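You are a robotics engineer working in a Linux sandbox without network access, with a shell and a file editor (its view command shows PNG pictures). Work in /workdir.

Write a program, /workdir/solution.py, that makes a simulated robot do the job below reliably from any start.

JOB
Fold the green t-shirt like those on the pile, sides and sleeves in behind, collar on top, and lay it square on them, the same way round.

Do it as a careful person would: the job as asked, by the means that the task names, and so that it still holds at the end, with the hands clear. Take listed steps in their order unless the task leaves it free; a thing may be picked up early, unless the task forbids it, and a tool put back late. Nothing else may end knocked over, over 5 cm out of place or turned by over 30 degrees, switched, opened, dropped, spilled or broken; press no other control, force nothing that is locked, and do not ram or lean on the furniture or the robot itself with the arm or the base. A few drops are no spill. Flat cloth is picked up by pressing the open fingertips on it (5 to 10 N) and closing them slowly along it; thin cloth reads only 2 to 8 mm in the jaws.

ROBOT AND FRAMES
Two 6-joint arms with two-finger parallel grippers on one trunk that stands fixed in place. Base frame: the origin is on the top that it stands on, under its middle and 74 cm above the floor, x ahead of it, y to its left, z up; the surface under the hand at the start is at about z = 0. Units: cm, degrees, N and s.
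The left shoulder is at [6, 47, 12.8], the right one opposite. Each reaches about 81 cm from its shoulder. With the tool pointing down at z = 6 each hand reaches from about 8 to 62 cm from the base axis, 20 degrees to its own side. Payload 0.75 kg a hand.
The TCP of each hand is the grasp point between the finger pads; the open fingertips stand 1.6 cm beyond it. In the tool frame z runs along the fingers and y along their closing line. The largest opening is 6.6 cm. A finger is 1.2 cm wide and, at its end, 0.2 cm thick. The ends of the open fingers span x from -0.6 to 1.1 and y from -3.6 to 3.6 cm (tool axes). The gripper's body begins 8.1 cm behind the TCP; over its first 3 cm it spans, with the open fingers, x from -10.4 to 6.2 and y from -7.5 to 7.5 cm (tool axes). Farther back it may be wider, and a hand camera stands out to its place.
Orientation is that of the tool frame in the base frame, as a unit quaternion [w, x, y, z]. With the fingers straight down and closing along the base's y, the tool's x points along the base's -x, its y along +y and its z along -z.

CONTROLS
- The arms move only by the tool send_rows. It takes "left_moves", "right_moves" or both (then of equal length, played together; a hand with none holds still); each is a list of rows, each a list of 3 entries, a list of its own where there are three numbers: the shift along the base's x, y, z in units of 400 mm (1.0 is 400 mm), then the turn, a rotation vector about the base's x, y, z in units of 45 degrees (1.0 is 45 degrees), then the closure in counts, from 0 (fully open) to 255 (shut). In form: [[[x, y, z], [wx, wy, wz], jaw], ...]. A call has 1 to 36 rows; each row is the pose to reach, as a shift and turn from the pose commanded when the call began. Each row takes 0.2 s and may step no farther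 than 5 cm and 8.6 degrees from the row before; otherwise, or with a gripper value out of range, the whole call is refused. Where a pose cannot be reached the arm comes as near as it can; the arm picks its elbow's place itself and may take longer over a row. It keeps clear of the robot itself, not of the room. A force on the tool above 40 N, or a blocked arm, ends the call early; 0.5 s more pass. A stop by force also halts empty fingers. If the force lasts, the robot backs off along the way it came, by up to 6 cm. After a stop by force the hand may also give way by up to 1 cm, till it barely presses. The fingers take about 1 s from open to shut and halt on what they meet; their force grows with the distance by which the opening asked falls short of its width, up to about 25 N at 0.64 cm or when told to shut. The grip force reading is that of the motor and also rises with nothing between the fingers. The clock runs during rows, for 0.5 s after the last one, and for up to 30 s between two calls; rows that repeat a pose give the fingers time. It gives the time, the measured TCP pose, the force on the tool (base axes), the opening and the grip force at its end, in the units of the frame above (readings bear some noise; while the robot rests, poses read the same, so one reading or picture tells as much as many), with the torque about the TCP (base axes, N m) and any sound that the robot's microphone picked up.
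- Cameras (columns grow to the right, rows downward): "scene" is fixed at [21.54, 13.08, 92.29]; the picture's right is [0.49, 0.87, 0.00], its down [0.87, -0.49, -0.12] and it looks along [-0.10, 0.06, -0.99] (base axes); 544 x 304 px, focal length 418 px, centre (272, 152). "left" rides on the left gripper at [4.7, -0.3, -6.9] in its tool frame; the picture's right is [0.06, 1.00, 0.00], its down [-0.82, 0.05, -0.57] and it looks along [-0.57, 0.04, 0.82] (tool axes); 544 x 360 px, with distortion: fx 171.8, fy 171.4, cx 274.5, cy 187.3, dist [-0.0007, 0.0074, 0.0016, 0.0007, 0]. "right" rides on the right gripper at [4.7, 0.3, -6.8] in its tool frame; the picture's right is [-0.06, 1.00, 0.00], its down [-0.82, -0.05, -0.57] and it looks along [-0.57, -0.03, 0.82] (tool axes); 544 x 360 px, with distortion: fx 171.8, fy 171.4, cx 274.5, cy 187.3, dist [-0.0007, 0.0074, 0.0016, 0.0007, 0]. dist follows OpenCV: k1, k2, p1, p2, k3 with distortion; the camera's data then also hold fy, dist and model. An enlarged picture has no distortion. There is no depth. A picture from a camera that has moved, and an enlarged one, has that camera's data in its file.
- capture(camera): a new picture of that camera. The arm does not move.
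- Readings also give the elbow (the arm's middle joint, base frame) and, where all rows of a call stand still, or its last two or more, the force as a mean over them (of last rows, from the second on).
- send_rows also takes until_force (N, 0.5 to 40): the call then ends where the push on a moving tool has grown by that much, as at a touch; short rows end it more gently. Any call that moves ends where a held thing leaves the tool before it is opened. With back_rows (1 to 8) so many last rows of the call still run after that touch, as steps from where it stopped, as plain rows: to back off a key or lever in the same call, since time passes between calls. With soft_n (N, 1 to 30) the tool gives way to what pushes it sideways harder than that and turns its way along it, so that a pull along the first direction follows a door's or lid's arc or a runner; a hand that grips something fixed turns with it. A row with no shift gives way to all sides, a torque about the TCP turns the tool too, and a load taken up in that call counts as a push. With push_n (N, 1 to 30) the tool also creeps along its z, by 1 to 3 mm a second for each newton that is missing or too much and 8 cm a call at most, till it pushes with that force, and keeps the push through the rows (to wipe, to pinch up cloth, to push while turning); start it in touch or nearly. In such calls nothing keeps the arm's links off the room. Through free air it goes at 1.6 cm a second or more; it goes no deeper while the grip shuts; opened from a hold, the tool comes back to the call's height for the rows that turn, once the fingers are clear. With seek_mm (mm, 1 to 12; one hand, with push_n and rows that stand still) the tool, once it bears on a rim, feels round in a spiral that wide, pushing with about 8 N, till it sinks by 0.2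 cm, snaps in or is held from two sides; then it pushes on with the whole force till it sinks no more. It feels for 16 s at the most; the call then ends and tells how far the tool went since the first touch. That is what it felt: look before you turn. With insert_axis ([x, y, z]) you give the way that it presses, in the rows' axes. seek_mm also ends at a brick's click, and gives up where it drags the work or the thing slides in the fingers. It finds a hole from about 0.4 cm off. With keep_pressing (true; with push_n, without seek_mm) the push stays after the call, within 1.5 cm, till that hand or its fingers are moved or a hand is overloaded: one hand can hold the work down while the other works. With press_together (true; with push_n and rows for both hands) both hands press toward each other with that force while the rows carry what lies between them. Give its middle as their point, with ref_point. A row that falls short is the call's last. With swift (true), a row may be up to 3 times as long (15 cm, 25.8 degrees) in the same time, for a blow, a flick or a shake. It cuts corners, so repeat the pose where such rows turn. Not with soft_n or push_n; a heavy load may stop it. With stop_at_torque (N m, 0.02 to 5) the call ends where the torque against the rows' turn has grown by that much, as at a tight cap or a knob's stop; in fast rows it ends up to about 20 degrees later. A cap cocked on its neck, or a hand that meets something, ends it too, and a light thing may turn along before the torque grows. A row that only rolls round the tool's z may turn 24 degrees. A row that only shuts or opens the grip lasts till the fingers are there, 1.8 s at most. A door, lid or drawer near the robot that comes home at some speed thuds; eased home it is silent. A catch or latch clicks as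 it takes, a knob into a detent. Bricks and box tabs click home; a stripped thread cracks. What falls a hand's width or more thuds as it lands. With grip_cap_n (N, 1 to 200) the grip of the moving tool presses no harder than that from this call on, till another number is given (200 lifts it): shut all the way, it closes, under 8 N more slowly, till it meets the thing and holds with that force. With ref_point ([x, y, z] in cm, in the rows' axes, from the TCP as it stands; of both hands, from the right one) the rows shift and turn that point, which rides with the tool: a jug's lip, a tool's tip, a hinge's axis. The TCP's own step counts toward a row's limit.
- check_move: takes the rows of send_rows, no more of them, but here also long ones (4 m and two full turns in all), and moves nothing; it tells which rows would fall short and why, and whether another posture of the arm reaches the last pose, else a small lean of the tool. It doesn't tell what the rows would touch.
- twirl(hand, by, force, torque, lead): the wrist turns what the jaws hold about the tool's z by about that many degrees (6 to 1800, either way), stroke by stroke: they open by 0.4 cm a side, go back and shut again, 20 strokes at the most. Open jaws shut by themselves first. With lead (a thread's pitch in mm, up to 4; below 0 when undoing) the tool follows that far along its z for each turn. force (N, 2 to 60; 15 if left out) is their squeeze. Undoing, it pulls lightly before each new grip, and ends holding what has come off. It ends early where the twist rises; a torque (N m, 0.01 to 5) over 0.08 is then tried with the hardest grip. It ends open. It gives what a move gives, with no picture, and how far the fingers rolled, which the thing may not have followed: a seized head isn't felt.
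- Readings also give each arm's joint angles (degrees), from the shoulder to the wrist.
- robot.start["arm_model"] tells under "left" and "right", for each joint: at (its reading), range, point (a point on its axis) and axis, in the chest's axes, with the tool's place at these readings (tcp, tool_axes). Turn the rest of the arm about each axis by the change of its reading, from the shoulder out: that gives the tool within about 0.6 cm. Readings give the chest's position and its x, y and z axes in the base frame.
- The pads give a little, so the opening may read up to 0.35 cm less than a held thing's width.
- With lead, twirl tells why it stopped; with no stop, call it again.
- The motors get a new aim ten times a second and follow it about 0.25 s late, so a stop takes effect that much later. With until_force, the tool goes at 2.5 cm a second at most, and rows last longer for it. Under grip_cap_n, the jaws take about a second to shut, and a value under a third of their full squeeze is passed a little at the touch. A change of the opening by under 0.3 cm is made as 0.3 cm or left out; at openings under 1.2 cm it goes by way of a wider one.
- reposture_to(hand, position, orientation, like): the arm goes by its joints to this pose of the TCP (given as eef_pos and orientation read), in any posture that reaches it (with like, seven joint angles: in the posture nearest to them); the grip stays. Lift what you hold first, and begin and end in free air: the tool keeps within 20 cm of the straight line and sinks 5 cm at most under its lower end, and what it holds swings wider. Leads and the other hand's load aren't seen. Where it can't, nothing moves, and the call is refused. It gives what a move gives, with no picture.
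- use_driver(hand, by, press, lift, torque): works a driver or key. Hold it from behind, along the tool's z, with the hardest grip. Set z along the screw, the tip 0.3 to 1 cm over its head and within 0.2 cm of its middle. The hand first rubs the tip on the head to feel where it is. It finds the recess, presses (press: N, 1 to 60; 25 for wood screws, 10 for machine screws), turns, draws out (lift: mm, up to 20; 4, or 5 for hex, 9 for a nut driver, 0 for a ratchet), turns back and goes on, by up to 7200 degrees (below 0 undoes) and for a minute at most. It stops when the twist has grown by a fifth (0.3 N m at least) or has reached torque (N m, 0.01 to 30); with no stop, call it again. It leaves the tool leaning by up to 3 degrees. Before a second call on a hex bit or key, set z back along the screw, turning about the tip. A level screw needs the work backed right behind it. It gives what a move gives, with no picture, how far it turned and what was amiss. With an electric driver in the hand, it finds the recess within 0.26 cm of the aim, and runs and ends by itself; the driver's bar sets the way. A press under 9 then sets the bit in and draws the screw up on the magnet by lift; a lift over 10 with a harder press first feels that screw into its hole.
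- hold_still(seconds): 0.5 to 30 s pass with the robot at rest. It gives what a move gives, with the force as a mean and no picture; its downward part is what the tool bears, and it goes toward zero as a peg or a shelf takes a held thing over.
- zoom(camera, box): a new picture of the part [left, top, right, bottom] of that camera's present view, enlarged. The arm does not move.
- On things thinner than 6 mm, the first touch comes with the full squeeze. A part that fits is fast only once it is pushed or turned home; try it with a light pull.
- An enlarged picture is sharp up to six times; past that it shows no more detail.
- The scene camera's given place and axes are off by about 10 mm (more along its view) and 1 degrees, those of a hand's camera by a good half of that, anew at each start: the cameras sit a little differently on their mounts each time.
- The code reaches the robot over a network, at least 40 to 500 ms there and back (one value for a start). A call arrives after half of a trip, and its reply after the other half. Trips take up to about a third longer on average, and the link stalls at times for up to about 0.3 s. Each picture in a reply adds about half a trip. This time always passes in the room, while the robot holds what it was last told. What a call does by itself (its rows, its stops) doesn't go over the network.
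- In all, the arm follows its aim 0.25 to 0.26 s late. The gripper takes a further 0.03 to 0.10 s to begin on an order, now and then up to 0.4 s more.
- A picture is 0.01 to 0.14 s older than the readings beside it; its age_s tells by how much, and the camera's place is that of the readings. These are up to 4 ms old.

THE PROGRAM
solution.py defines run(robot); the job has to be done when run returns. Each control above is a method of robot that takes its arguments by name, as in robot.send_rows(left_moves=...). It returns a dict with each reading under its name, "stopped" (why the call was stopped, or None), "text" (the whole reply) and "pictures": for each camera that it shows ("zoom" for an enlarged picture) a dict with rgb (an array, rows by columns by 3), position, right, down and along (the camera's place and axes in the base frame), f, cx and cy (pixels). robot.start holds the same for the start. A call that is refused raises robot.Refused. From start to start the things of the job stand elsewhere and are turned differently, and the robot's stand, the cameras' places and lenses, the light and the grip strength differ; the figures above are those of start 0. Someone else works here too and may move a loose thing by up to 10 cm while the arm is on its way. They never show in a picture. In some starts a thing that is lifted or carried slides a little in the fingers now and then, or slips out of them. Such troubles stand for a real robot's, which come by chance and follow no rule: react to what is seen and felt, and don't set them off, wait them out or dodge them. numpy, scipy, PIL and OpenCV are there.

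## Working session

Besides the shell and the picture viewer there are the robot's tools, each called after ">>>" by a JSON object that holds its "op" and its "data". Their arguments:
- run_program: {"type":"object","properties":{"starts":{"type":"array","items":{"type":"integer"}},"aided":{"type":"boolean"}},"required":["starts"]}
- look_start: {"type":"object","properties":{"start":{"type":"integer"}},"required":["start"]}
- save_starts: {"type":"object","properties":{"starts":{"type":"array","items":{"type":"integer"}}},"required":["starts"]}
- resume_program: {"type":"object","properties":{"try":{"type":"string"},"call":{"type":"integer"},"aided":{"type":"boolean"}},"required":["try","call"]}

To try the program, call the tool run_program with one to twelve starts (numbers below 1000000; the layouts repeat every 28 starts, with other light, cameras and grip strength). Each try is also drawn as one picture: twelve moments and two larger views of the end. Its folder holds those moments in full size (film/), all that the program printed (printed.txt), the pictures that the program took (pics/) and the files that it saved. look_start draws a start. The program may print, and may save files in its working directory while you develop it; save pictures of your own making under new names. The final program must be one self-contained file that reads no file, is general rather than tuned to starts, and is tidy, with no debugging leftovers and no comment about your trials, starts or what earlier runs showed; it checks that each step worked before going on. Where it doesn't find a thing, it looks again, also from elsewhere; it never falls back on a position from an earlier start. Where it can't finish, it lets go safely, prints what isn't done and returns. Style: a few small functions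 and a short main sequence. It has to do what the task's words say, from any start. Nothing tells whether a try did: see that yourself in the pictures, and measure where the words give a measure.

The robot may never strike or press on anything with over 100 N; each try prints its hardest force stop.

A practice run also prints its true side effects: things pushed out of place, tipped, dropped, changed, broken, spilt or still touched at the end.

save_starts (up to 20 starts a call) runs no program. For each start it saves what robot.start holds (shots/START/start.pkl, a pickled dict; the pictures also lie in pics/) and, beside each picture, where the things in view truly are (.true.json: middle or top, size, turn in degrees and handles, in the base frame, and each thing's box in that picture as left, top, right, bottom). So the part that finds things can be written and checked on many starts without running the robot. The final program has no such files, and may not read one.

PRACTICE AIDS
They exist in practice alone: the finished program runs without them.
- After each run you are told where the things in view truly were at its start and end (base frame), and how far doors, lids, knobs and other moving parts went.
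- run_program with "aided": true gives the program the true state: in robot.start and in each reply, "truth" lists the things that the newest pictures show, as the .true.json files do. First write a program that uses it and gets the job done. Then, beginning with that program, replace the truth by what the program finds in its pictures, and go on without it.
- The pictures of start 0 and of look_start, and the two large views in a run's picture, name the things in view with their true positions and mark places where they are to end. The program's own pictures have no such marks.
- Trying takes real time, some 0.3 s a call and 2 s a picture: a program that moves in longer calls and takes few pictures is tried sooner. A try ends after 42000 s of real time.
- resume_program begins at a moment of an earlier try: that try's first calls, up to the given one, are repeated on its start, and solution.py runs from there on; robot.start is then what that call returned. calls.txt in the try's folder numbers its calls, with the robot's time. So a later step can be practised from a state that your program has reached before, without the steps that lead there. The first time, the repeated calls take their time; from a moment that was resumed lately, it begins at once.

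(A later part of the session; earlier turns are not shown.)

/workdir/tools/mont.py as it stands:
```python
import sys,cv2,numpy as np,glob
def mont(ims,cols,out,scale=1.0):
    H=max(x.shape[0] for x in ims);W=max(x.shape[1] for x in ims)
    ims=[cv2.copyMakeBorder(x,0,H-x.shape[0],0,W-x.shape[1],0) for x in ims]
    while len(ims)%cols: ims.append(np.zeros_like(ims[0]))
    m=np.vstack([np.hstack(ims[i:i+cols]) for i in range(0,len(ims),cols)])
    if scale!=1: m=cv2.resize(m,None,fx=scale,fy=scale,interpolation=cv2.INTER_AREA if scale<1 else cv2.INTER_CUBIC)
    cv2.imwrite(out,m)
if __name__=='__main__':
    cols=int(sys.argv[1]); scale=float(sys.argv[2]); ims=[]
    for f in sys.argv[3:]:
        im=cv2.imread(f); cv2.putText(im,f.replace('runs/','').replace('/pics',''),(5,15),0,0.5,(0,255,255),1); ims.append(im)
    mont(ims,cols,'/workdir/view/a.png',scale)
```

```bash
cd /workdir; cat dev/lib.py; cat dev/mock.py; cat dev/t_find.py
```

```text
import numpy as np, cv2, time, pickle, os
from scipy.spatial.transform import Rotation as R, Slerp
HANDS=('left','right')
SHOULDER={'left':np.array([6,47,12.8]),'right':np.array([6,-47,12.8])}
DOWN=R.from_matrix(np.diag([-1.,1,-1]))
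UP=np.array([0,0,1.])
def quat(q): return R.from_quat([q[1],q[2],q[3],q[0]])
def unit(v): v=np.asarray(v,float); return v/np.linalg.norm(v)
def heading(a): return np.array([np.cos(np.radians(a)),np.sin(np.radians(a)),0.])
def bearing(v): return np.degrees(np.arctan2(v[1],v[0]))
def wrap(a,p=360): return (a+p/2)%p-p/2
def ori(yaw=0,lean=0,towards=0):
    """fingers down, turned by yaw, then leaning so that they point 'lean' degrees towards the bearing"""
    return R.from_rotvec(np.cross(heading(towards),UP)*np.radians(lean))*R.from_euler('z',yaw,degrees=True)*DOWN
def joints(h,p,q):
    M=q.as_matrix(); z=M[:,2]
    w=np.asarray(p)-19.97*z-SHOULDER[h]; d=np.linalg.norm(w); rho=np.hypot(w[0],w[1])
    if d>60.5 or d<8: return None
    a,b=30.59,30.0
    elev=np.arctan2(w[2],rho)+np.arccos((a*a+d*d-b*b)/(2*a*d))
    out=np.array([w[0]/rho,w[1]/rho,0]); E=a*(np.cos(elev)*out+np.sin(elev)*UP); f=(w-E)/b
    side=np.cross(UP,out); ax=np.cross(f,z); n=np.linalg.norm(ax); ax=ax/n if n>1e-6 else side
    roll=np.degrees(np.arctan2(np.cross(side,ax)@f,side@ax))
    pitch=np.degrees(np.arccos(np.clip(f@z,-1,1)))
    twist=np.degrees(np.arctan2(np.cross(ax,M[:,1])@z,ax@M[:,1]))
    return dict(waist=bearing(w),sh=90-np.degrees(elev)-11.3,elbow=np.degrees(np.arccos(np.clip(E@f/a,-1,1)))+11.3,roll=roll,pitch=pitch,twist=twist,d=d,E=E+SHOULDER[h])
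def reachable(h,p,q):
    j=joints(h,p,q)
    return j is not None and j['d']<59.3 and j['sh']<67 and j['pitch']<122 and abs(j['twist'])<170 and j['elbow']<172
def easy(h,p,yaw,lean0=0):
    return ease(h,p,ori(yaw,lean0,bearing(np.asarray(p)-SHOULDER[h])))
LEANS=np.radians(np.arange(0,121,1.5))[:,None]
def ease(h,p,q):
    arm=np.asarray(p)-SHOULDER[h]; k=unit([arm[1],-arm[0],0]); z=q.apply([0,0,1.])
    f=z*np.cos(LEANS)+np.cross(k,z)*np.sin(LEANS)+k*(k@z)*(1-np.cos(LEANS))
    w=arm-19.97*f; d=np.linalg.norm(w,axis=1); rho=np.hypot(w[:,0],w[:,1])+1e-6
    el=np.arctan2(w[:,2],rho)+np.arccos(np.clip((30.59**2+d*d-900)/(2*30.59*d),-1,1))
    E=30.59*np.c_[np.cos(el)*w[:,0]/rho,np.cos(el)*w[:,1]/rho,np.sin(el)]
    ok=(d<59.3)&(((w-E)*f).sum(1)/30>np.cos(np.radians(122)))&(el>np.radians(11.7))
    i=np.argmax(ok) if ok.any() else np.argmin(d)
    return R.from_rotvec(k*LEANS[i,0])*q
def project(p,P):
    d=np.asarray(P,float)-np.asarray(p['position'])
    z=d@np.asarray(p['along']); zz=np.where(z>0.1,z,0.1); x=d@np.asarray(p['right'])/zz; y=d@np.asarray(p['down'])/zz
    if p.get('dist') is not None:
        k1,k2,p1,p2,k3=p['dist']; r2=x*x+y*y; s=1+k1*r2+k2*r2*r2+k3*r2**3
        x,y=x*s+2*p1*x*y+p2*(r2+2*x*x), y*s+p1*(r2+2*y*y)+2*p2*x*y
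    return np.where(z>0.1,p['cx']+p['f']*x,-1e4), p['cy']+p.get('fy',p['f'])*y
class Bot:
    def __init__(s,robot):
        s.r=robot; s.last=robot.start; s.t0=time.time(); s.n=0; s.log=[]
        s.p={h:np.array(robot.start[h+'_eef_pos'],float) for h in HANDS}
        s.q={h:quat(robot.start[h+'_orientation']) for h in HANDS}
        s.j={h:0 for h in HANDS}; s.yaw={h:0. for h in HANDS}
    def say(s,*a):
        with open('log.txt','a') as f: print(*a,file=f)
    def truth(s,name='green'):
        for o in [s.last]+s.log[::-1]+[s.r.start]:
            for t in o.get('truth') or []:
                if name in t['name']: return t
    def note(s,what,o,t):
        s.n+=1; s.last=o; s.log.append({k:v for k,v in o.items() if k!='pictures'})
        msg=f"#{s.n} {what} t={o.get('time')} real={time.time()-t:.0f}/{time.time()-s.t0:.0f}"
        for h in HANDS:
            if h+'_eef_pos' in o and h in what:
                e=(quat(o[h+'_orientation'])*s.q[h].inv()).as_rotvec(degrees=True)
                msg+=f" | {h[0]} cmd={np.round(s.p[h],1).tolist()} err={np.round(o[h+'_eef_pos']-s.p[h],2).tolist()} rot={np.round(e,1).tolist()} F={o[h+'_wrist_force']} w={o[h+'_gripper_width']}"
        for l in o['text'].split('\n'):
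            if any(k in l for k in('reach','stopped','sound','heard','left the','slip','short')): msg+='\n    !! '+l
        g=[t for t in o.get('truth') or [] if 'green' in t['name']]
        if g: g=g[0]; msg+=f"\n      own={g.get('own_corners')} neck={g.get('neck')} open={g.get('lies_open')} top={g.get('top_z')}"
        s.say(msg)
    def play(s,tracks,**kw):
        """tracks: hand -> list of (p,q,jaw)"""
        N=max(map(len,tracks.values()))
        tracks={h:list(t)+[t[-1]]*(N-len(t)) for h,t in tracks.items()}
        for i in range(0,N,36):
            a={h+'_moves':[[((np.asarray(p)-s.p[h])/40).tolist(),((q*s.q[h].inv()).as_rotvec(degrees=True)/45).tolist(),int(round(j))] for p,q,j in t[i:i+36]] for h,t in tracks.items()}
            t0=time.time(); o=s.r.send_rows(**a,**kw)
            for h,t in tracks.items():
                p,q,j=t[i:i+36][-1]; s.p[h]=np.array(p,float); s.q[h]=q; s.j[h]=j
            s.note('+'.join(tracks)+f" rows={len(t[i:i+36])} {kw or ''}",o,t0)
            if 'push_n' in kw: s.say('      TEXT',[l for l in o['text'].split('\n') if not l.startswith(('left_','right_','chest','time'))][:4])
            if o['stopped'] or i+36>=N:
                for h in tracks: s.p[h]=np.array(o[h+'_eef_pos'],float); s.q[h]=quat(o[h+'_orientation'])
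            if o['stopped']: break
        return o
    def rows(s,legs,step=4.9,turn=8.4):
        """legs: list of dict(hand->(p,q,j)) with optional 'step','n'; hands move in step"""
        hs=[h for h in HANDS if any(h in l for l in legs)]
        cur={h:(s.p[h],s.q[h],s.j[h]) for h in hs}; tr={h:[] for h in hs}
        for l in legs:
            tg={}
            for h in hs:
                p,q,j=l.get(h,cur[h]); p=cur[h][0] if p is None else np.array(p,float)
                tg[h]=(p,cur[h][1] if q is None else q,cur[h][2] if j is None else j)
            n=max([l.get('n',1)]+[int(np.ceil(max(np.linalg.norm(tg[h][0]-cur[h][0])/l.get('step',step),np.degrees((tg[h][1]*cur[h][1].inv()).magnitude())/l.get('turn',turn)))) for h in hs])
            for h in hs:
                (p0,q0,j0),(p1,q1,j1)=cur[h],tg[h]; w=(q1*q0.inv()).as_rotvec()
                tr[h]+=[(p0+(p1-p0)*k/n,R.from_rotvec(w*k/n)*q0,j0+(j1-j0)*k/n) for k in range(1,n+1)]
            cur=tg
        out={h:[] for h in hs}; prev={h:(s.p[h],s.q[h],s.j[h]) for h in hs}
        for i in range(len(tr[hs[0]])):
            nx={h:(tr[h][i][0],ease(h,*tr[h][i][:2]),tr[h][i][2]) for h in hs}
            W={h:(nx[h][1]*prev[h][1].inv()).as_rotvec() for h in hs}
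            n=max(1,int(np.ceil(max(np.degrees(np.linalg.norm(w)) for w in W.values())/8.55)))
            for h in hs: out[h]+=[(prev[h][0]+(nx[h][0]-prev[h][0])*k/n,R.from_rotvec(W[h]*k/n)*prev[h][1],nx[h][2]) for k in range(1,n+1)]
            prev=nx
        return out
    def go(s,*legs,**kw):
        tr=s.rows(legs)
        for h,t in tr.items():
            bad=[]
            if bad: s.say('   predicted unreachable',h,bad)
        return s.play(tr,**kw)
    def fly(s,*legs,**kw):
        """legs: hand -> (p,yaw[,lean0]); the lean is found for each piece"""
        cur={h:(s.p[h],s.yaw[h],0) for h in HANDS}; out=[]
        for l in legs:
            hs=[h for h in HANDS if h in l]; tg={h:(np.array(l[h][0],float),l[h][1],l[h][2] if len(l[h])>2 else 0) for h in hs}
            n=max(1,int(round(max(np.linalg.norm(tg[h][0]-cur[h][0]) for h in hs)/14)))
            for k in range(1,n+1):
                d={x:l[x] for x in l if x not in HANDS}
                for h in hs:
                    p,y,e=[a+(b-a)*k/n for a,b in zip(cur[h],tg[h])]
                    d[h]=(p,easy(h,p,y,e),None)
                out.append(d)
            cur.update(tg)
        for h in HANDS: s.yaw[h]=cur[h][1]
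        return s.go(*out,**kw)
    def snap(s,cam,name,box=None):
        p=s.cap(cam) if box is None else s.zoom(cam,box)
        pickle.dump(dict(pic=p,truth=s.last.get('truth'),reading=[l for l in s.log if 'time' in l][-1] if any('time' in l for l in s.log) else None,n=s.n),open(f'{s.n:03d}_{name}_{cam}.pkl','wb'))
        return p
    def cap(s,cam):
        t=time.time(); o=s.r.capture(camera=cam); s.note('cap '+cam[0],o,t); return o['pictures'][cam]
    def zoom(s,cam,box):
        t=time.time(); o=s.r.zoom(camera=cam,box=[int(x) for x in box]); s.note('zoom '+cam[0],o,t); return o['pictures']['zoom']
def start_id(robot):
    for i in range(30):
        s=pickle.load(open(f'/workdir/shots/{i}/start.pkl','rb'))
        if np.allclose(s['pictures']['scene']['position'],robot.start['pictures']['scene']['position'],atol=0.05): return i

def grasp_ori(h,p,yaw):
    """closing line level; leaning about it only as far as reach asks"""
    t=yaw if abs(wrap(bearing(np.asarray(p)-SHOULDER[h])-yaw))<90 else yaw+180
    for lean in range(0,50):
        q=ori(yaw,lean,t)
        if reachable(h,[p[0],p[1],1],q) and reachable(h,[p[0],p[1],9],q): return q,lean
    return None,None
def tip_drop(q):
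    c=np.array([[x,y,1.6] for x in(-0.6,1.1) for y in(-3.4,3.4)])
    return -q.apply(c)[:,2].min()
"""Kinematic stand-in for the robot: checks row limits and reach only."""
import sys,pickle,json,os,copy; sys.path.insert(0,'/workdir/dev'); sys.path.insert(0,'/workdir')
from lib import *
class Mock:
    class Refused(Exception): pass
    def __init__(s,i,truths=None):
        s.start=pickle.load(open(f'/workdir/shots/{i}/start.pkl','rb'))
        s.start['truth']=json.load(open(f'/workdir/shots/{i}/pics/000_scene.true.json'))['things']
        s.st=dict(s.start); s.p={h:np.array(s.start[h+'_eef_pos']) for h in HANDS}; s.q={h:quat(s.start[h+'_orientation']) for h in HANDS}; s.t=0; s.truths=truths; s.k=0
    def reply(s,**k):
        o=dict(s.st); o['text']=''; o['time']=round(s.t,1)
        for h in HANDS:
            o[h+'_eef_pos']=s.p[h].tolist(); x,y,z,w=s.q[h].as_quat(); o[h+'_orientation']=[w,x,y,z]
        o['truth']=s.st['truth']; o.update(k); return o
    def send_rows(s,left_moves=None,right_moves=None,swift=False,until_force=None,**k):
        for h,m in(('left',left_moves),('right',right_moves)):
            if m is None: continue
            assert 1<=len(m)<=36; p0,q0=s.p[h],s.q[h]
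            for d,w,j in m:
                p=p0+np.array(d)*40; q=R.from_rotvec(np.array(w)*45,degrees=True)*q0; f=3 if swift else 1
                assert np.linalg.norm(p-s.p[h])<=5*f and np.degrees((q*s.q[h].inv()).magnitude())<=8.6*f and 0<=j<=255
                s.p[h],s.q[h]=p,q; J=joints(h,p,q)
                if J is None or J['pitch']>126 or J['sh']>70 or abs(J['twist'])>175: print('UNREACH',h,np.round(p),J)
        s.t+=0.2*len(left_moves or right_moves)+0.7
        return s.reply()
    def capture(s,camera):
        s.t+=.4
        if camera=='scene' and s.truths and s.k<len(s.truths):
            t=copy.deepcopy(s.st['truth']); t[0].update(s.truths[s.k]); s.st['truth']=t; s.k+=1
        return s.reply(pictures=s.start['pictures'])
    def zoom(s,camera,box): s.t+=.4; return s.reply(pictures={'zoom':s.start['pictures'][camera]})
import sys,json; sys.path.insert(0,'/workdir/dev')
exec(open('/workdir/dev/t_reg.py').read().split("if __name__")[0]); exec(open('/workdir/src/c_find.py').read())
what=sys.argv[1]; runs=sys.argv[2].split(','); ims=[]
def items(nm):
    for r in runs:
        for d in sorted(glob.glob(f'/workdir/runs/{r}_start*'),key=lambda d:int(d.split('start')[1])):
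            for f in sorted(glob.glob(f'{d}/*_{nm}_scene.pkl')): yield d.split('/')[-1].replace('_start','/'),pickle.load(open(f,'rb'))
def box(im,px,o):
    c=[o.middle+a*o.length/2*o.up+b*o.width/2*left_of(o.up) for a,b in((1,1),(1,-1),(-1,-1),(-1,1))]
    cv2.polylines(im,[np.array([px(p) for p in c])],True,(0,0,255),1); cv2.line(im,px(o.middle),px(o.middle+8*o.up),(0,0,255),1)
if what in('heap','pile'):
    for i in range(30):
        p=arr(pickle.load(open(f'/workdir/shots/{i}/start.pkl','rb'))['pictures']['scene']); T=json.load(open(f'/workdir/shots/{i}/pics/000_scene.true.json'))['things']
        V=View(p,'shirt',1.5) if what=='heap' else View(p,'pile',3.5)
        im,px=crop(rgbtop(p,V.z),GRID[V.patch].mean(0),20,7); msg=''
        try:
            if what=='heap': t,d=find_tip(V); cv2.line(im,px(t),px(t-2.5*d),(0,0,255),2)
            else:
                o=find_folded(V); box(im,px,o); y=([t for t in T if 'yellow' in t['name']]+[dict(name='-',centre=[0,0],yaw=0)])[0]
                print(i,y['name'],(o.middle-y['centre'][:2]).round(1),round(wrap(bearing(o.up)-y['yaw']-90),1),round(o.length,1),round(o.width,1),round(o.sticks_out,1),round(wrap(bearing(find_print(V)[1])-bearing(o.up))))
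        except Failed as e: msg=str(e)
        cv2.putText(im,f'{i} {msg}',(5,20),0,.5,(0,0,255),1); ims.append(im)
else:
  for name,D in items(what):
    p=arr(D['pic']); V=View(p); msg=''
    c={'line':(36,18),'diag':(40,25),'strip':(28,12)}[what]; im,px=crop(rgbtop(p),c,26,6.2); find_hem.last=find_shoulder.last=()
    try:
        if what=='line': t,d=find_hem(V,np.array(D['reading']['left_eef_pos'][:2])); cv2.line(im,px(t),px(t+7*d),(0,0,255),2)
        if what=='diag': t,d=find_shoulder(V); cv2.line(im,px(t),px(t+7*d),(0,0,255),2)
        if what=='strip': o=find_folded(V); box(im,px,o); msg=str(np.round([o.length,o.width,o.sticks_out],1))
    except Failed as e: msg=str(e)
    cv2.putText(im,f'{name} {msg}',(5,20),0,.5,(0,0,255),1); cv2.putText(im,' '.join('%.1f'%x for x in find_hem.last+find_shoulder.last),(5,40),0,.5,(255,0,0),1); ims.append(im)
mont(ims,6,sys.argv[3] if len(sys.argv)>3 else '/workdir/view/a.png')
```

```bash
cd /workdir; cat dev/t_reg.py; cat runs/009_start3/log.txt | cut -c1-330 | head -120
```

```text
import sys,pickle,glob,time; sys.path.insert(0,'/workdir/tools')
from mont import mont
exec(open('/workdir/src/a_head.py').read()); exec(open('/workdir/src/b_vision.py').read())
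def arr(p): 
    p=dict(p)
    for k in('position','right','down','along'): p[k]=np.array(p[k],float)
    p.update(colour_masks(p['rgb']))
    return p
def handpic(f,h,mount=None):
    D=pickle.load(open(f,'rb')); p=arr(D['pic']); at=read_pose(D['reading'],h); w=D['reading'][h+'_gripper_width']
    q=Rotation.from_quat(np.roll(D['reading'][h+'_orientation'],-1)); assert (q.inv()*rotation(at)).magnitude()<1e-3,(at,)
    e=mount_error(p,at,w) if mount is None else mount
    p['position']=p['position']+rotation(at).apply(e); p['tips']=at[:3]+rotation(at).apply(fingertips(w)); return p,e,D
def rgbtop(p,z=0.5):
    u,v=project(p,np.dstack([GRID,np.full(GRID.shape[:2],z)]))
    return np.ascontiguousarray(cv2.remap(p['rgb'],np.clip(u,-9,1e4).astype(np.float32),np.clip(v,-9,1e4).astype(np.float32),cv2.INTER_LINEAR)[...,::-1])
def crop(im,c,r,S=10):
    M=np.array([[0,-CELL*S,0],[-CELL*S,0,0]],float); M=np.array([[-CELL*S,0,(c[1]+r-ORIGIN[1])*S],[0,-CELL*S,(c[0]+r-ORIGIN[0])*S]])
    return cv2.warpAffine(im,M,(int(2*r*S),int(2*r*S))),(lambda P:(int((c[1]+r-P[1])*S),int((c[0]+r-P[0])*S)))
if __name__=='__main__':
  ims=[]
  for d in sorted(glob.glob('/workdir/runs/009_start*'),key=lambda d:int(d.split('start')[1])):
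    sid=d.split('start')[1]; G=lambda n:sorted(glob.glob(f'{d}/*_{n}.pkl'))[0]; mount={}; offs=[]
    for nm,h,sc in(('heap','left',None),('hem','right','line'),('shoulder','left','diag'),('cross','left','strip'),('cross','right','strip')):
        sp=arr(pickle.load(open(f'/workdir/shots/{sid}/start.pkl','rb'))['pictures']['scene'] if sc is None else pickle.load(open(G(sc+'_scene'),'rb'))['pic'])
        try: p,mount[h],D=handpic(G(f'{nm}_hover_{h}'),h,mount.get(h))
        except Exception as e: print(sid,nm,repr(e)); continue
        t=time.time(); V=View(sp,z=1.5 if sc is None else 0.5); register.last=None; V.offsets=offs; s,qual=register(V,p,V.expected_offset(h,p['tips'].mean(0)[:2]),4 if offs else 8); offs.append((h,p['tips'].mean(0)[:2],s)); t=time.time()-t
        c=p['tips'].mean(0); im,px=crop(rgbtop(sp),c,17,10)
        if register.last:
            x,pts,sh=register.last
            for P in pts: cv2.circle(im,px(P),1,(0,0,255),-1)
            for T in p['tips']: cv2.circle(im,px(T[:2]+s),3,(255,0,0),-1)
            print(sid,nm,h[0],'rough',sh,'fit',x.round(1),'q',round(qual,2),'t',round(t,2))
        cv2.putText(im,f'{sid} {nm} {s.round(1)} {qual:.2f}',(5,20),0,.55,(0,0,255),2)
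        if sid in sys.argv[1].split(','): ims.append(im)
  mont(ims,5,'/workdir/view/a.png')
start 3 {'W': 6.6, 'touch': 'push', 'carry': 'hang', 'over': 4, 'shove': 1}
edge heap left [ 8.2 16.9  0. ] yaw 10 lean 0
#1 left rows=11  t=2.9 real=8/8 | l cmd=[8.4, 17.0, 4.0] err=[-0.24, 0.39, 0.86] rot=[0.5, -1.0, 0.1] F=[-0.1, -0.3, 1.4] w=6.6
      own=[[23.3, 13.9, 0.6], [18.2, 15.8, 0.2], [23.3, 20.5, 0.1], [5.7, 16.5, 0.7]] neck=[15.7, 22.3, 0.2] open=0.2 top=8.0
#2 cap l t=None real=2/10
      own=[[23.3, 13.9, 0.6], [18.2, 15.8, 0.2], [23.3, 20.5, 0.1], [5.7, 16.5, 0.7]] neck=[15.7, 22.3, 0.2] open=0.2 top=8.0
#3 left rows=1  t=4.6 real=11/21 | l cmd=[8.4, 17.0, 2.5] err=[0.03, -0.28, -0.13] rot=[-0.1, -0.1, -0.6] F=[-0.2, 0.4, 3.0] w=6.6
      own=[[23.3, 13.9, 0.6], [18.2, 15.8, 0.2], [23.3, 20.5, 0.1], [5.7, 16.4, 0.7]] neck=[15.7, 22.3, 0.2] open=0.2 top=8.0
#4 left rows=8 {'push_n': 5} t=11.8 real=363/385 | l cmd=[8.4, 16.7, 2.4] err=[0.01, -0.14, -0.3] rot=[-0.5, 0.1, 0.5] F=[-0.1, -2.0, 7.7] w=0.4
      own=[[23.2, 13.9, 0.6], [18.2, 15.8, 0.2], [23.3, 20.5, 0.1], [6.0, 16.6, 2.1]] neck=[15.7, 22.4, 0.2] open=0.2 top=8.1
      TEXT ["left joints allow a turn about the tool's z of: [270.0, -80.0]"]
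GRASP heap {'left': (0.4, np.float64(0.47))}
#5 left+right rows=36  t=19.9 real=329/713 | l cmd=[36.5, 19.0, 44.0] err=[0.9, -0.52, -1.29] rot=[1.3, 1.2, 0.4] F=[-0.7, 1.3, -3.8] w=0.4 | r cmd=[36.0, -34.0, 22.0] err=[0.08, -0.16, -0.02] rot=[0.5, -0.0, -0.4] F=[-1.9, -0.8, -2.4] w=6.6
      own=[[41.8, 18.6, 4.4], [28.9, -2.2, 0.2], [44.6, 9.8, 0.1], [37.1, 21.0, 42.0]] neck=[36.9, 22.4, 18.6] open=0.2 top=42.7
#6 left+right rows=13  t=23.3 real=123/837 | l cmd=[38.0, 58.0, 5.0] err=[-0.05, -0.22, 0.33] rot=[-0.0, 0.2, 0.2] F=[1.0, 0.7, 1.4] w=0.38 | r cmd=[36.0, -34.0, 22.0] err=[0.1, -0.14, 0.01] rot=[0.5, -0.0, -0.4] F=[-1.3, -0.7, -0.8] w=6.6
      own=[[40.8, 25.8, 0.6], [31.8, 6.3, 0.2], [45.2, 15.2, 0.1], [38.0, 60.4, 5.6]] neck=[36.9, 39.6, 0.1] open=0.37 top=6.0
#7 cap s t=None real=12/848
      own=[[40.8, 25.8, 0.6], [31.8, 6.3, 0.2], [45.2, 15.2, 0.1], [38.0, 60.4, 5.6]] neck=[36.9, 39.6, 0.1] open=0.37 top=5.9
edge hem right [28.2 12.3  0. ] yaw 45 lean 21
#8 right rows=12  t=26.9 real=118/966 | r cmd=[28.5, 12.6, 4.3] err=[-0.12, -0.01, 0.17] rot=[-0.7, -0.1, 0.8] F=[1.3, 0.9, 1.6] w=6.6
      own=[[40.8, 25.8, 0.6], [31.8, 6.3, 0.2], [45.2, 15.2, 0.1], [38.0, 60.4, 5.5]] neck=[36.9, 39.6, 0.1] open=0.37 top=5.9
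#9 cap r t=None real=11/978
      own=[[40.8, 25.8, 0.6], [31.8, 6.3, 0.2], [45.2, 15.2, 0.1], [38.0, 60.4, 5.5]] neck=[36.9, 39.6, 0.1] open=0.37 top=5.9
#10 right rows=1  t=28.3 real=39/1017 | r cmd=[28.3, 12.4, 2.7] err=[0.01, -0.01, -0.56] rot=[-0.5, 0.1, -0.2] F=[-0.2, 2.3, 3.3] w=6.6
      own=[[40.8, 25.8, 0.6], [31.8, 6.3, 0.2], [45.2, 15.2, 0.1], [38.0, 60.3, 5.5]] neck=[36.9, 39.6, 0.1] open=0.37 top=5.9
#11 right rows=8 {'push_n': 5} t=31.5 real=115/1132 | r cmd=[28.3, 12.4, 2.2] err=[0.76, 0.17, -0.02] rot=[0.7, -0.9, -0.4] F=[-1.4, -5.4, 6.4] w=0.16
      own=[[40.8, 25.8, 0.6], [29.1, 8.6, 0.2], [45.2, 15.2, 0.1], [37.9, 60.3, 5.4]] neck=[36.9, 39.6, 0.1] open=0.36 top=5.8
      TEXT ["right joints allow a turn about the tool's z of: [140.0, -200.0]"]
GRASP hem {'right': (0.16, np.float64(0.26))}
#12 left+right rows=25  t=37.3 real=193/1325 | l cmd=[24.5, 41.0, 4.0] err=[-0.11, 0.17, 0.01] rot=[0.2, 0.1, 0.2] F=[0.7, 0.1, 1.7] w=0.36 | r cmd=[22.5, -7.0, 6.0] err=[-0.2, -0.31, -0.79] rot=[-1.5, 1.3, 0.0] F=[2.8, 4.8, -1.5] w=0.16
      own=[[34.5, 10.1, 0.2], [29.1, -3.4, 0.4], [48.0, 9.6, 0.1], [24.5, 44.0, 4.2]] neck=[47.3, 35.0, 0.2] open=0.62 top=4.6
#13 left rows=1  t=39.1 real=48/1373 | l cmd=[24.4, 41.2, 4.0] err=[-0.13, 0.03, -0.17] rot=[0.2, 0.0, -0.2] F=[2.1, 0.5, 1.2] w=6.6
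      own=[[34.5, 10.0, 0.2], [29.0, -3.4, 0.4], [48.0, 9.5, 0.1], [23.0, 44.4, 1.8]] neck=[47.3, 35.0, 0.2] open=0.63 top=4.2
#14 left rows=6  t=41.1 real=59/1432 | l cmd=[30.0, 54.0, 20.0] err=[0.06, -0.18, -0.65] rot=[-0.1, 0.2, -0.2] F=[-2.7, -0.8, -2.5] w=6.6
      own=[[34.5, 10.0, 0.2], [29.0, -3.4, 0.4], [48.0, 9.5, 0.1], [23.0, 44.4, 1.8]] neck=[47.3, 35.0, 0.2] open=0.63 top=4.2
#15 zoom s t=None real=10/1442
      own=[[34.5, 10.0, 0.2], [29.0, -3.4, 0.4], [47.9, 9.5, 0.1], [23.0, 44.4, 1.8]] neck=[47.3, 35.0, 0.2] open=0.63 top=4.2
neck to sleeve 25.50705784679997
edge shoulder left [48.  24.4  0. ] yaw -165 lean 0
#16 left rows=10  t=44.3 real=87/1528 | l cmd=[47.8, 24.3, 4.0] err=[0.16, 0.42, 0.65] rot=[-0.4, 0.5, 0.3] F=[0.9, -1.0, 2.5] w=6.6
      own=[[34.5, 10.0, 0.2], [29.0, -3.4, 0.4], [47.9, 9.5, 0.1], [23.0, 44.4, 1.8]] neck=[47.3, 35.0, 0.2] open=0.63 top=4.2
#17 cap l t=None real=9/1538
      own=[[34.5, 10.0, 0.2], [29.0, -3.4, 0.4], [47.9, 9.5, 0.1], [23.0, 44.4, 1.8]] neck=[47.3, 35.0, 0.2] open=0.63 top=4.2
#18 left rows=1  t=45.6 real=32/1569 | l cmd=[47.8, 24.3, 2.5] err=[0.01, 0.17, -0.01] rot=[-0.3, -0.0, -0.2] F=[0.8, -0.7, 2.0] w=6.6
      own=[[34.5, 10.0, 0.2], [29.0, -3.4, 0.4], [47.9, 9.5, 0.1], [23.0, 44.4, 1.8]] neck=[47.3, 35.0, 0.2] open=0.63 top=4.2
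#19 left rows=8 {'push_n': 5} t=49.4 real=135/1705 | l cmd=[47.8, 24.5, 2.5] err=[-0.03, -0.34, -0.6] rot=[-0.1, -0.5, -0.2] F=[-2.4, -0.6, 6.0] w=0.4
      own=[[34.5, 10.0, 0.2], [28.7, -3.0, 0.4], [47.0, 11.7, 0.1], [24.1, 44.4, 1.3]] neck=[48.8, 31.6, 0.2] open=0.59 top=4.2
      TEXT ["left joints allow a turn about the tool's z of: [30.0, -310.0]"]
GRASP shoulder {'left': (0.4, np.float64(0.29))}
#20 left+right rows=19  t=54.0 real=158/1863 | l cmd=[47.0, 28.0, 45.0] err=[-0.11, -0.12, -0.55] rot=[0.6, 1.5, -0.0] F=[-5.0, 1.1, -5.2] w=0.36 | r cmd=[47.0, -10.0, 45.0] err=[0.42, 1.02, -0.79] rot=[0.1, 0.9, 0.7] F=[3.4, 3.4, 3.0] w=0.16
      own=[[50.1, -1.7, 17.7], [50.1, -6.1, 36.3], [48.8, 29.2, 26.8], [47.5, 24.4, 12.9]] neck=[47.6, 30.6, 36.8] open=0.2 top=44.9
#21 cap s t=None real=9/1872
      own=[[51.2, -1.4, 17.8], [50.5, -6.0, 36.4], [48.7, 29.1, 26.8], [48.7, 23.3, 12.9]] neck=[47.3, 30.6, 36.7] open=0.2 top=44.9
#22 left+right rows=13  t=57.8 real=120/1993 | l cmd=[21.0, 28.0, 19.9] err=[0.13, 0.39, 0.28] rot=[0.2, -0.7, -0.0] F=[2.3, -2.9, 0.3] w=0.36 | r cmd=[21.0, -10.0, 19.9] err=[-0.36, -0.24, 0.83] rot=[0.0, -1.1, -0.2] F=[1.9, 5.7, 0.8] w=0.16
      own=[[29.5, -3.2, 0.2], [21.7, -8.0, 10.9], [23.1, 27.6, 3.0], [32.3, 23.0, 0.2]] neck=[20.7, 32.4, 11.7] open=0.3 top=20.9
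#23 zoom s t=None real=10/2003
      own=[[29.5, -3.2, 0.2], [21.9, -7.9, 10.9], [23.2, 27.7, 3.0], [32.3, 23.0, 0.2]] neck=[20.8, 32.4, 11.7] open=0.3 top=20.8
FLAP 14.3 22.7
#24 left+right rows=12  t=61.4 real=130/2133 | l cmd=[34.5, 28.0, 3.0] err=[-0.37, 0.16, -0.02] rot=[-0.1, 0.2, -0.1] F=[-3.4, 2.2, 0.5] w=0.36 | r cmd=[34.5, -10.0, 3.0] err=[-0.68, -0.69, 0.52] rot=[0.3, 0.2, 0.2] F=[-2.6, -1.9, 0.4] w=0.16
      own=[[30.3, -3.1, 0.2], [27.6, -7.5, 0.4], [23.5, 28.0, 1.8], [32.3, 23.2, 0.1]] neck=[28.2, 31.8, 0.6] open=0.35 top=6.1
#25 zoom s t=None real=12/2144
      own=[[30.3, -3.1, 0.2], [27.6, -7.5, 0.4], [23.5, 28.0, 1.8], [32.3, 23.1, 0.1]] neck=[28.2, 31.8, 0.6] open=0.35 top=6.1
#26 left+right rows=1  t=63.1 real=59/2204 | l cmd=[34.1, 28.2, 3.0] err=[0.08, -0.03, -0.02] rot=[-0.0, 0.0, -0.1] F=[-2.3, 1.5, 0.4] w=2.96 | r cmd=[33.8, -10.7, 3.5] err=[0.09, 0.09, 0.01] rot=[0.2, -0.1, -0.1] F=[-1.3, -3.0, 1.5] w=3.04
      own=[[30.2, -3.1, 0.2], [26.8, -7.3, 0.2], [23.1, 28.0, 1.4], [32.3, 23.1, 0.1]] neck=[27.9, 32.0, 0.5] open=0.37 top=6.0
#27 left+right rows=3  t=64.6 real=49/2252 | l cmd=[37.7, 28.1, 11.0] err=[-0.29, -0.14, -1.21] rot=[0.5, 0.8, 0.2] F=[0.0, 0.0, -3.2] w=2.96 | r cmd=[37.4, -10.6, 11.5] err=[0.32, 0.14, -1.36] rot=[-1.1, 0.9, 0.1] F=[0.3, 0.9, -1.9] w=3.04
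      own=[[30.2, -3.1, 0.2], [26.8, -7.3, 0.2], [23.3, 28.1, 1.2], [32.4, 23.1, 0.1]] neck=[28.2, 33.0, 0.2] open=0.38 top=5.9
#28 left+right rows=8  t=67.0 real=21/2273 | l cmd=[30.0, 52.0, 24.0] err=[0.42, -0.29, 0.46] rot=[0.2, -0.5, -0.1] F=[0.8, 0.1, -2.4] w=2.96 | r cmd=[36.0, -40.0, 24.0] err=[0.32, 0.33, 0.86] rot=[0.0, -0.9, 0.1] F=[0.5, 0.1, -2.2] w=3.04
      own=[[30.2, -3.1, 0.2], [26.8, -7.3, 0.2], [23.3, 28.1, 1.2], [32.4, 23.1, 0.1]] neck=[28.2, 33.0, 0.2] open=0.38 top=5.9
#29 zoom s t=None real=2/2275
      own=[[30.2, -3.1, 0.2], [26.8, -7.3, 0.2], [23.3, 28.1, 1.2], [32.4, 23.1, 0.1]] neck=[28.2, 33.0, 0.2] open=0.38 top=5.9
STRIP 17.0 37.275 [28.2 33.   0. ]
edge cross left [18.9 10.3  0. ] yaw -30 lean 33
edge cross right [35.2 10.3  0. ] yaw 20 lean 33
#30 left+right rows=12  t=70.6 real=16/2292 | l cmd=[18.9, 10.3, 5.1] err=[0.36, 0.91, 0.71] rot=[-0.3, -0.5, 3.6] F=[-2.3, 6.9, 2.2] w=6.6 | r cmd=[35.2, 10.3, 5.1] err=[1.05, -1.27, 0.2] rot=[-1.2, -1.0, -2.0] F=[1.4, -0.9, 0.6] w=6.6
      own=[[30.2, -3.1, 0.2], [26.8, -7.3, 0.2], [23.3, 28.1, 1.2], [32.4, 23.1, 0.1]] neck=[28.2, 33.0, 0.2] open=0.38 top=5.9
#31 cap l t=None real=11/2303
      own=[[30.2, -3.1, 0.2], [26.8, -7.3, 0.2], [23.3, 28.1, 1.2], [32.4, 23.1, 0.1]] neck=[28.2, 33.0, 0.2] open=0.38 top=5.8
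#32 cap r t=None real=13/2316
      own=[[30.2, -3.1, 0.2], [26.8, -7.3, 0.2], [23.3, 28.1, 1.2], [32.4, 23.1, 0.1]] neck=[28.2, 33.0, 0.2] open=0.38 top=5.8
#33 left+right rows=1  t=72.5 real=38/2354 | l cmd=[18.1, 10.7, 3.4] err=[-0.24, -0.41, 0.11] rot=[0.7, -0.5, -2.3] F=[-1.3, 1.3, 1.6] w=6.6 | r cmd=[34.4, 10.0, 3.4] err=[0.72, -0.35, 1.38] rot=[-1.0, -0.9, -0.9] F=[0.4, 0.4, 0.4] w=6.6
    !! right hand out of reach, approached as far as the arm can: row 1 (row 1: the arm would meet the other arm; short by 2.3 cm and 2.0 degrees)
      own=[[30.2, -3.1, 0.2], [26.6, -7.2, 0.2], [23.3, 28.0, 1.2], [32.4, 23.1, 0.1]] neck=[28.1, 32.9, 0.3] open=0.38 top=5.7
#34 left+right rows=8 {'push_n': 5} t=79.7 real=313/2667 | l cmd=[17.9, 10.3, 3.5] err=[0.74, -0.22, -1.12] rot=[0.2, -0.5, 0.1] F=[-1.5, 4.8, 6.6] w=0.5 | r cmd=[35.1, 9.6, 4.8] err=[1.67, 1.01, -3.15] rot=[0.3, -0.1, 0.3] F=[-4.0, -4.6, 4.8] w=0.0
      own=[[30.4, -3.7, 0.2], [26.7, -7.9, 0.2], [21.2, 25.8, 1.2], [30.9, 22.0, 0.1]] neck=[25.6, 31.1, 0.3] open=0.37 top=5.7
      TEXT ["left joints allow a turn about the tool's z of: [270.0, -80.0]", "right joints allow a turn about the tool's z of: [110.0, -230.0]", 'the right wrist leant on something, up to 5 N']
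GRASP cross {'left': (0.5, np.float64(0.42)), 'right': (0.0, np.float64(-0.34))}
#35 right rows=2  t=81.6 real=88/2755 | r cmd=[36.7, 10.7, 4.1] err=[-0.16, -0.12, -1.67] rot=[-1.2, 0.5, 0.1] F=[3.1, 8.4, -1.5] w=6.6
      own=[[30.4, -3.7, 0.2], [26.7, -7.9, 0.2], [21.1, 25.8, 1.2], [30.9, 22.0, 0.1]] neck=[25.6, 31.1, 0.3] open=0.37 top=5.7
#36 right rows=1  t=82.6 real=45/2800 | r cmd=[34.4, 10.0, 3.4] err=[1.19, -0.65, -0.69] rot=[-1.0, 0.4, -1.5] F=[4.6, 8.9, -1.3] w=6.6
      own=[[30.4, -3.7, 0.2], [26.7, -7.9, 0.2], [21.1, 25.7, 1.2], [30.8, 21.9, 0.1]] neck=[25.5, 31.0, 0.3] open=0.37 top=5.7
#37 right rows=8 {'push_n': 7} t=85.8 real=121/2921 | r cmd=[35.5, 9.4, 2.7] err=[0.34, 0.94, -0.01] rot=[1.7, -0.6, 1.1] F=[-2.4, -7.2, 1.1] w=0.0
      own=[[30.4, -3.7, 0.2], [26.7, -7.9, 0.2], [21.1, 25.7, 1.2], [30.8, 21.9, 0.1]] neck=[25.5, 31.0, 0.3] open=0.37 top=5.7
      TEXT ["right joints allow a turn about the tool's z of: [110.0, -230.0]"]
GRASP cross {'right': (0.0, np.float64(0.73))}
#38 right rows=2  t=87.7 real=83/3004 | r cmd=[35.9, 10.3, 5.2] err=[-0.35, 0.07, -1.52] rot=[-1.1, 0.4, 0.3] F=[-0.8, -2.2, -1.9] w=6.56
      own=[[30.4, -3.7, 0.2], [26.7, -7.9, 0.2], [21.1, 25.7, 1.2], [30.8, 21.9, 0.1]] neck=[25.5, 31.0, 0.3] open=0.37 top=5.7
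#39 left+right rows=11  t=90.7 real=98/3102 | l cmd=[18.6, 10.2, 30.4] err=[-0.04, -0.23, -1.53] rot=[1.6, 0.6, -0.4] F=[-0.1, 0.0, -3.9] w=0.48 | r cmd=[35.5, 10.2, 30.4] err=[0.23, 1.18, -0.12] rot=[0.2, 0.5, -0.6] F=[-0.6, -1.9, -2.7] w=6.56
      own=[[19.8, 5.2, 8.8], [15.6, 6.6, 9.2], [18.0, 8.3, 4.1], [21.3, 4.5, 6.0]] neck=[21.9, 12.5, 0.2] open=0.13 top=28.8
#40 cap s t=None real=6/3108
      own=[[20.0, 4.5, 8.9], [15.6, 5.3, 9.3], [18.0, 7.5, 4.2], [21.6, 4.0, 6.2]] neck=[21.9, 12.5, 0.2] open=0.13 top=28.8
#41 cap l t=None real=9/3117
      own=[[19.8, 4.9, 8.9], [15.6, 6.1, 9.2], [17.9, 7.9, 4.2], [21.3, 4.2, 6.1]] neck=[22.0, 12.5, 0.2] open=0.13 top=28.8
#42 cap r t=None real=9/3126
      own=[[19.9, 4.7, 8.9], [15.6, 5.7, 9.2], [18.0, 7.7, 4.2], [21.5, 4.1, 6.1]] neck=[22.0, 12.5, 0.2] open=0.13 top=28.8
#43 left+right rows=36  t=99.9 real=225/3352 | l cmd=[6.2, -16.7, 8.8] err=[0.66, 0.06, 1.1] rot=[0.1, 1.7, 0.1] F=[0.5, -1.2, 1.5] w=0.32 | r cmd=[6.2, -33.5, 8.8] err=[-0.36, -0.67, 2.56] rot=[0.7, -2.2, 0.2] F=[0.7, -0.3, 1.7] w=6.56
      own=[[23.5, -17.7, 5.3], [22.9, -14.7, 4.0], [27.3, -16.6, 0.8], [26.0, -19.1, 2.2]] neck=[30.0, -17.7, 0.9] open=0.23 top=9.5
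#44 left+right rows=1  t=100.9 real=37/3389 | l cmd=[5.4, -16.7, 7.3] err=[0.69, 0.16, 1.06] rot=[0.1, 1.8, 0.3] F=[1.2, -0.7, 1.6] w=0.32 | r cmd=[5.4, -33.5, 7.3] err=[0.23, -0.63, 3.56] rot=[0.7, -2.2, 0.0] F=[-0.4, 0.3, 1.8] w=6.56
    !! right hand out of reach, approached as far as the arm can: row 1 (row 1: the arm would meet the robot's body; short by 1.3 cm and 0.0 degrees)
      own=[[22.9, -17.5, 5.4], [22.3, -14.5, 3.9], [27.1, -16.2, 1.2], [26.1, -18.6, 2.6]] neck=[29.9, -17.7, 0.9] open=0.24 top=9.1
#45 zoom s t=None real=10/3399
      own=[[22.9, -17.4, 5.4], [22.3, -14.5, 3.9], [27.1, -16.2, 1.2], [26.1, -18.6, 2.6]] neck=[29.9, -17.7, 0.9] open=0.23 top=9.1
#46 left+right rows=1  t=102.7 real=41/3440 | l cmd=[6.1, -16.5, 8.4] err=[-0.57, 0.05, -0.13] rot=[0.3, 0.2, -0.5] F=[0.2, 2.0, 0.7] w=3.0 | r cmd=[5.6, -34.2, 10.9] err=[0.07, -0.05, -0.09] rot=[0.0, 0.0, 0.0] F=[-0.7, 1.4, 0.9] w=2.96
      own=[[23.0, -17.4, 5.4], [22.3, -14.5, 3.9], [27.1, -16.2, 1.2], [26.1, -18.6, 2.6]] neck=[29.8, -17.6, 0.8] open=0.24 top=9.2
#47 left+right rows=3  t=104.1 real=34/3474 | l cmd=[4.8, -13.8, 14.9] err=[0.09, -0.29, -1.79] rot=[1.0, 0.2, 0.1] F=[0.9, -7.7, -0.7] w=3.0 | r cmd=[2.7, -34.3, 18.8] err=[-0.1, -0.03, -0.42] rot=[-0.5, -0.2, -0.0] F=[0.3, 0.2, -0.9] w=2.96
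      own=[[22.9, -17.4, 5.4], [22.2, -14.5, 3.9], [27.0, -16.2, 1.2], [26.1, -18.6, 2.6]] neck=[29.7, -17.5, 0.8] open=0.24 top=9.3
#48 left+right rows=3  t=105.5 real=13/3487 | l cmd=[14.9, -14.0, 21.1] err=[0.09, 0.62, 1.01] rot=[-0.9, 0.1, 0.2] F=[-2.0, 8.4, -1.7] w=3.0 | r cmd=[12.6, -34.3, 26.4] err=[-0.08, 0.04, -0.07] rot=[0.3, 0.4, 0.1] F=[-0.9, -1.4, -2.8] w=2.96
      own=[[22.9, -17.4, 5.4], [22.2, -14.5, 3.9], [27.0, -16.2, 1.2], [26.1, -18.6, 2.6]] neck=[29.7, -17.5, 0.7] open=0.24 top=9.2
#49 left+right rows=10  t=108.3 real=7/3494 | l cmd=[30.0, 14.0, 28.0] err=[-0.1, -0.81, 0.07] rot=[0.9, 0.7, -0.9] F=[4.8, -5.3, 3.4] w=3.0 | r cmd=[36.0, -38.0, 26.0] err=[-0.35, 0.09, 0.11] rot=[0.0, 1.2, -0.1] F=[-3.5, -0.4, -1.2] w=2.96
      own=[[22.9, -17.4, 5.4], [22.2, -14.5, 3.9], [27.0, -16.2, 1.2], [26.1, -18.6, 2.6]] neck=[29.7, -17.5, 0.7] open=0.24 top=9.2
#50 left+right rows=6  t=110.3 real=4/3497 | l cmd=[32.0, 36.0, 28.0] err=[0.27, -0.05, 1.08] rot=[-0.8, -0.7, 0.3] F=[4.0, -1.9, 1.4] w=3.0 | r cmd=[42.0, -50.0, 24.0] err=[0.08, -0.02, 0.08] rot=[0.3, 0.2, 0.1] F=[-3.4, 1.1, -2.0] w=2.96
```

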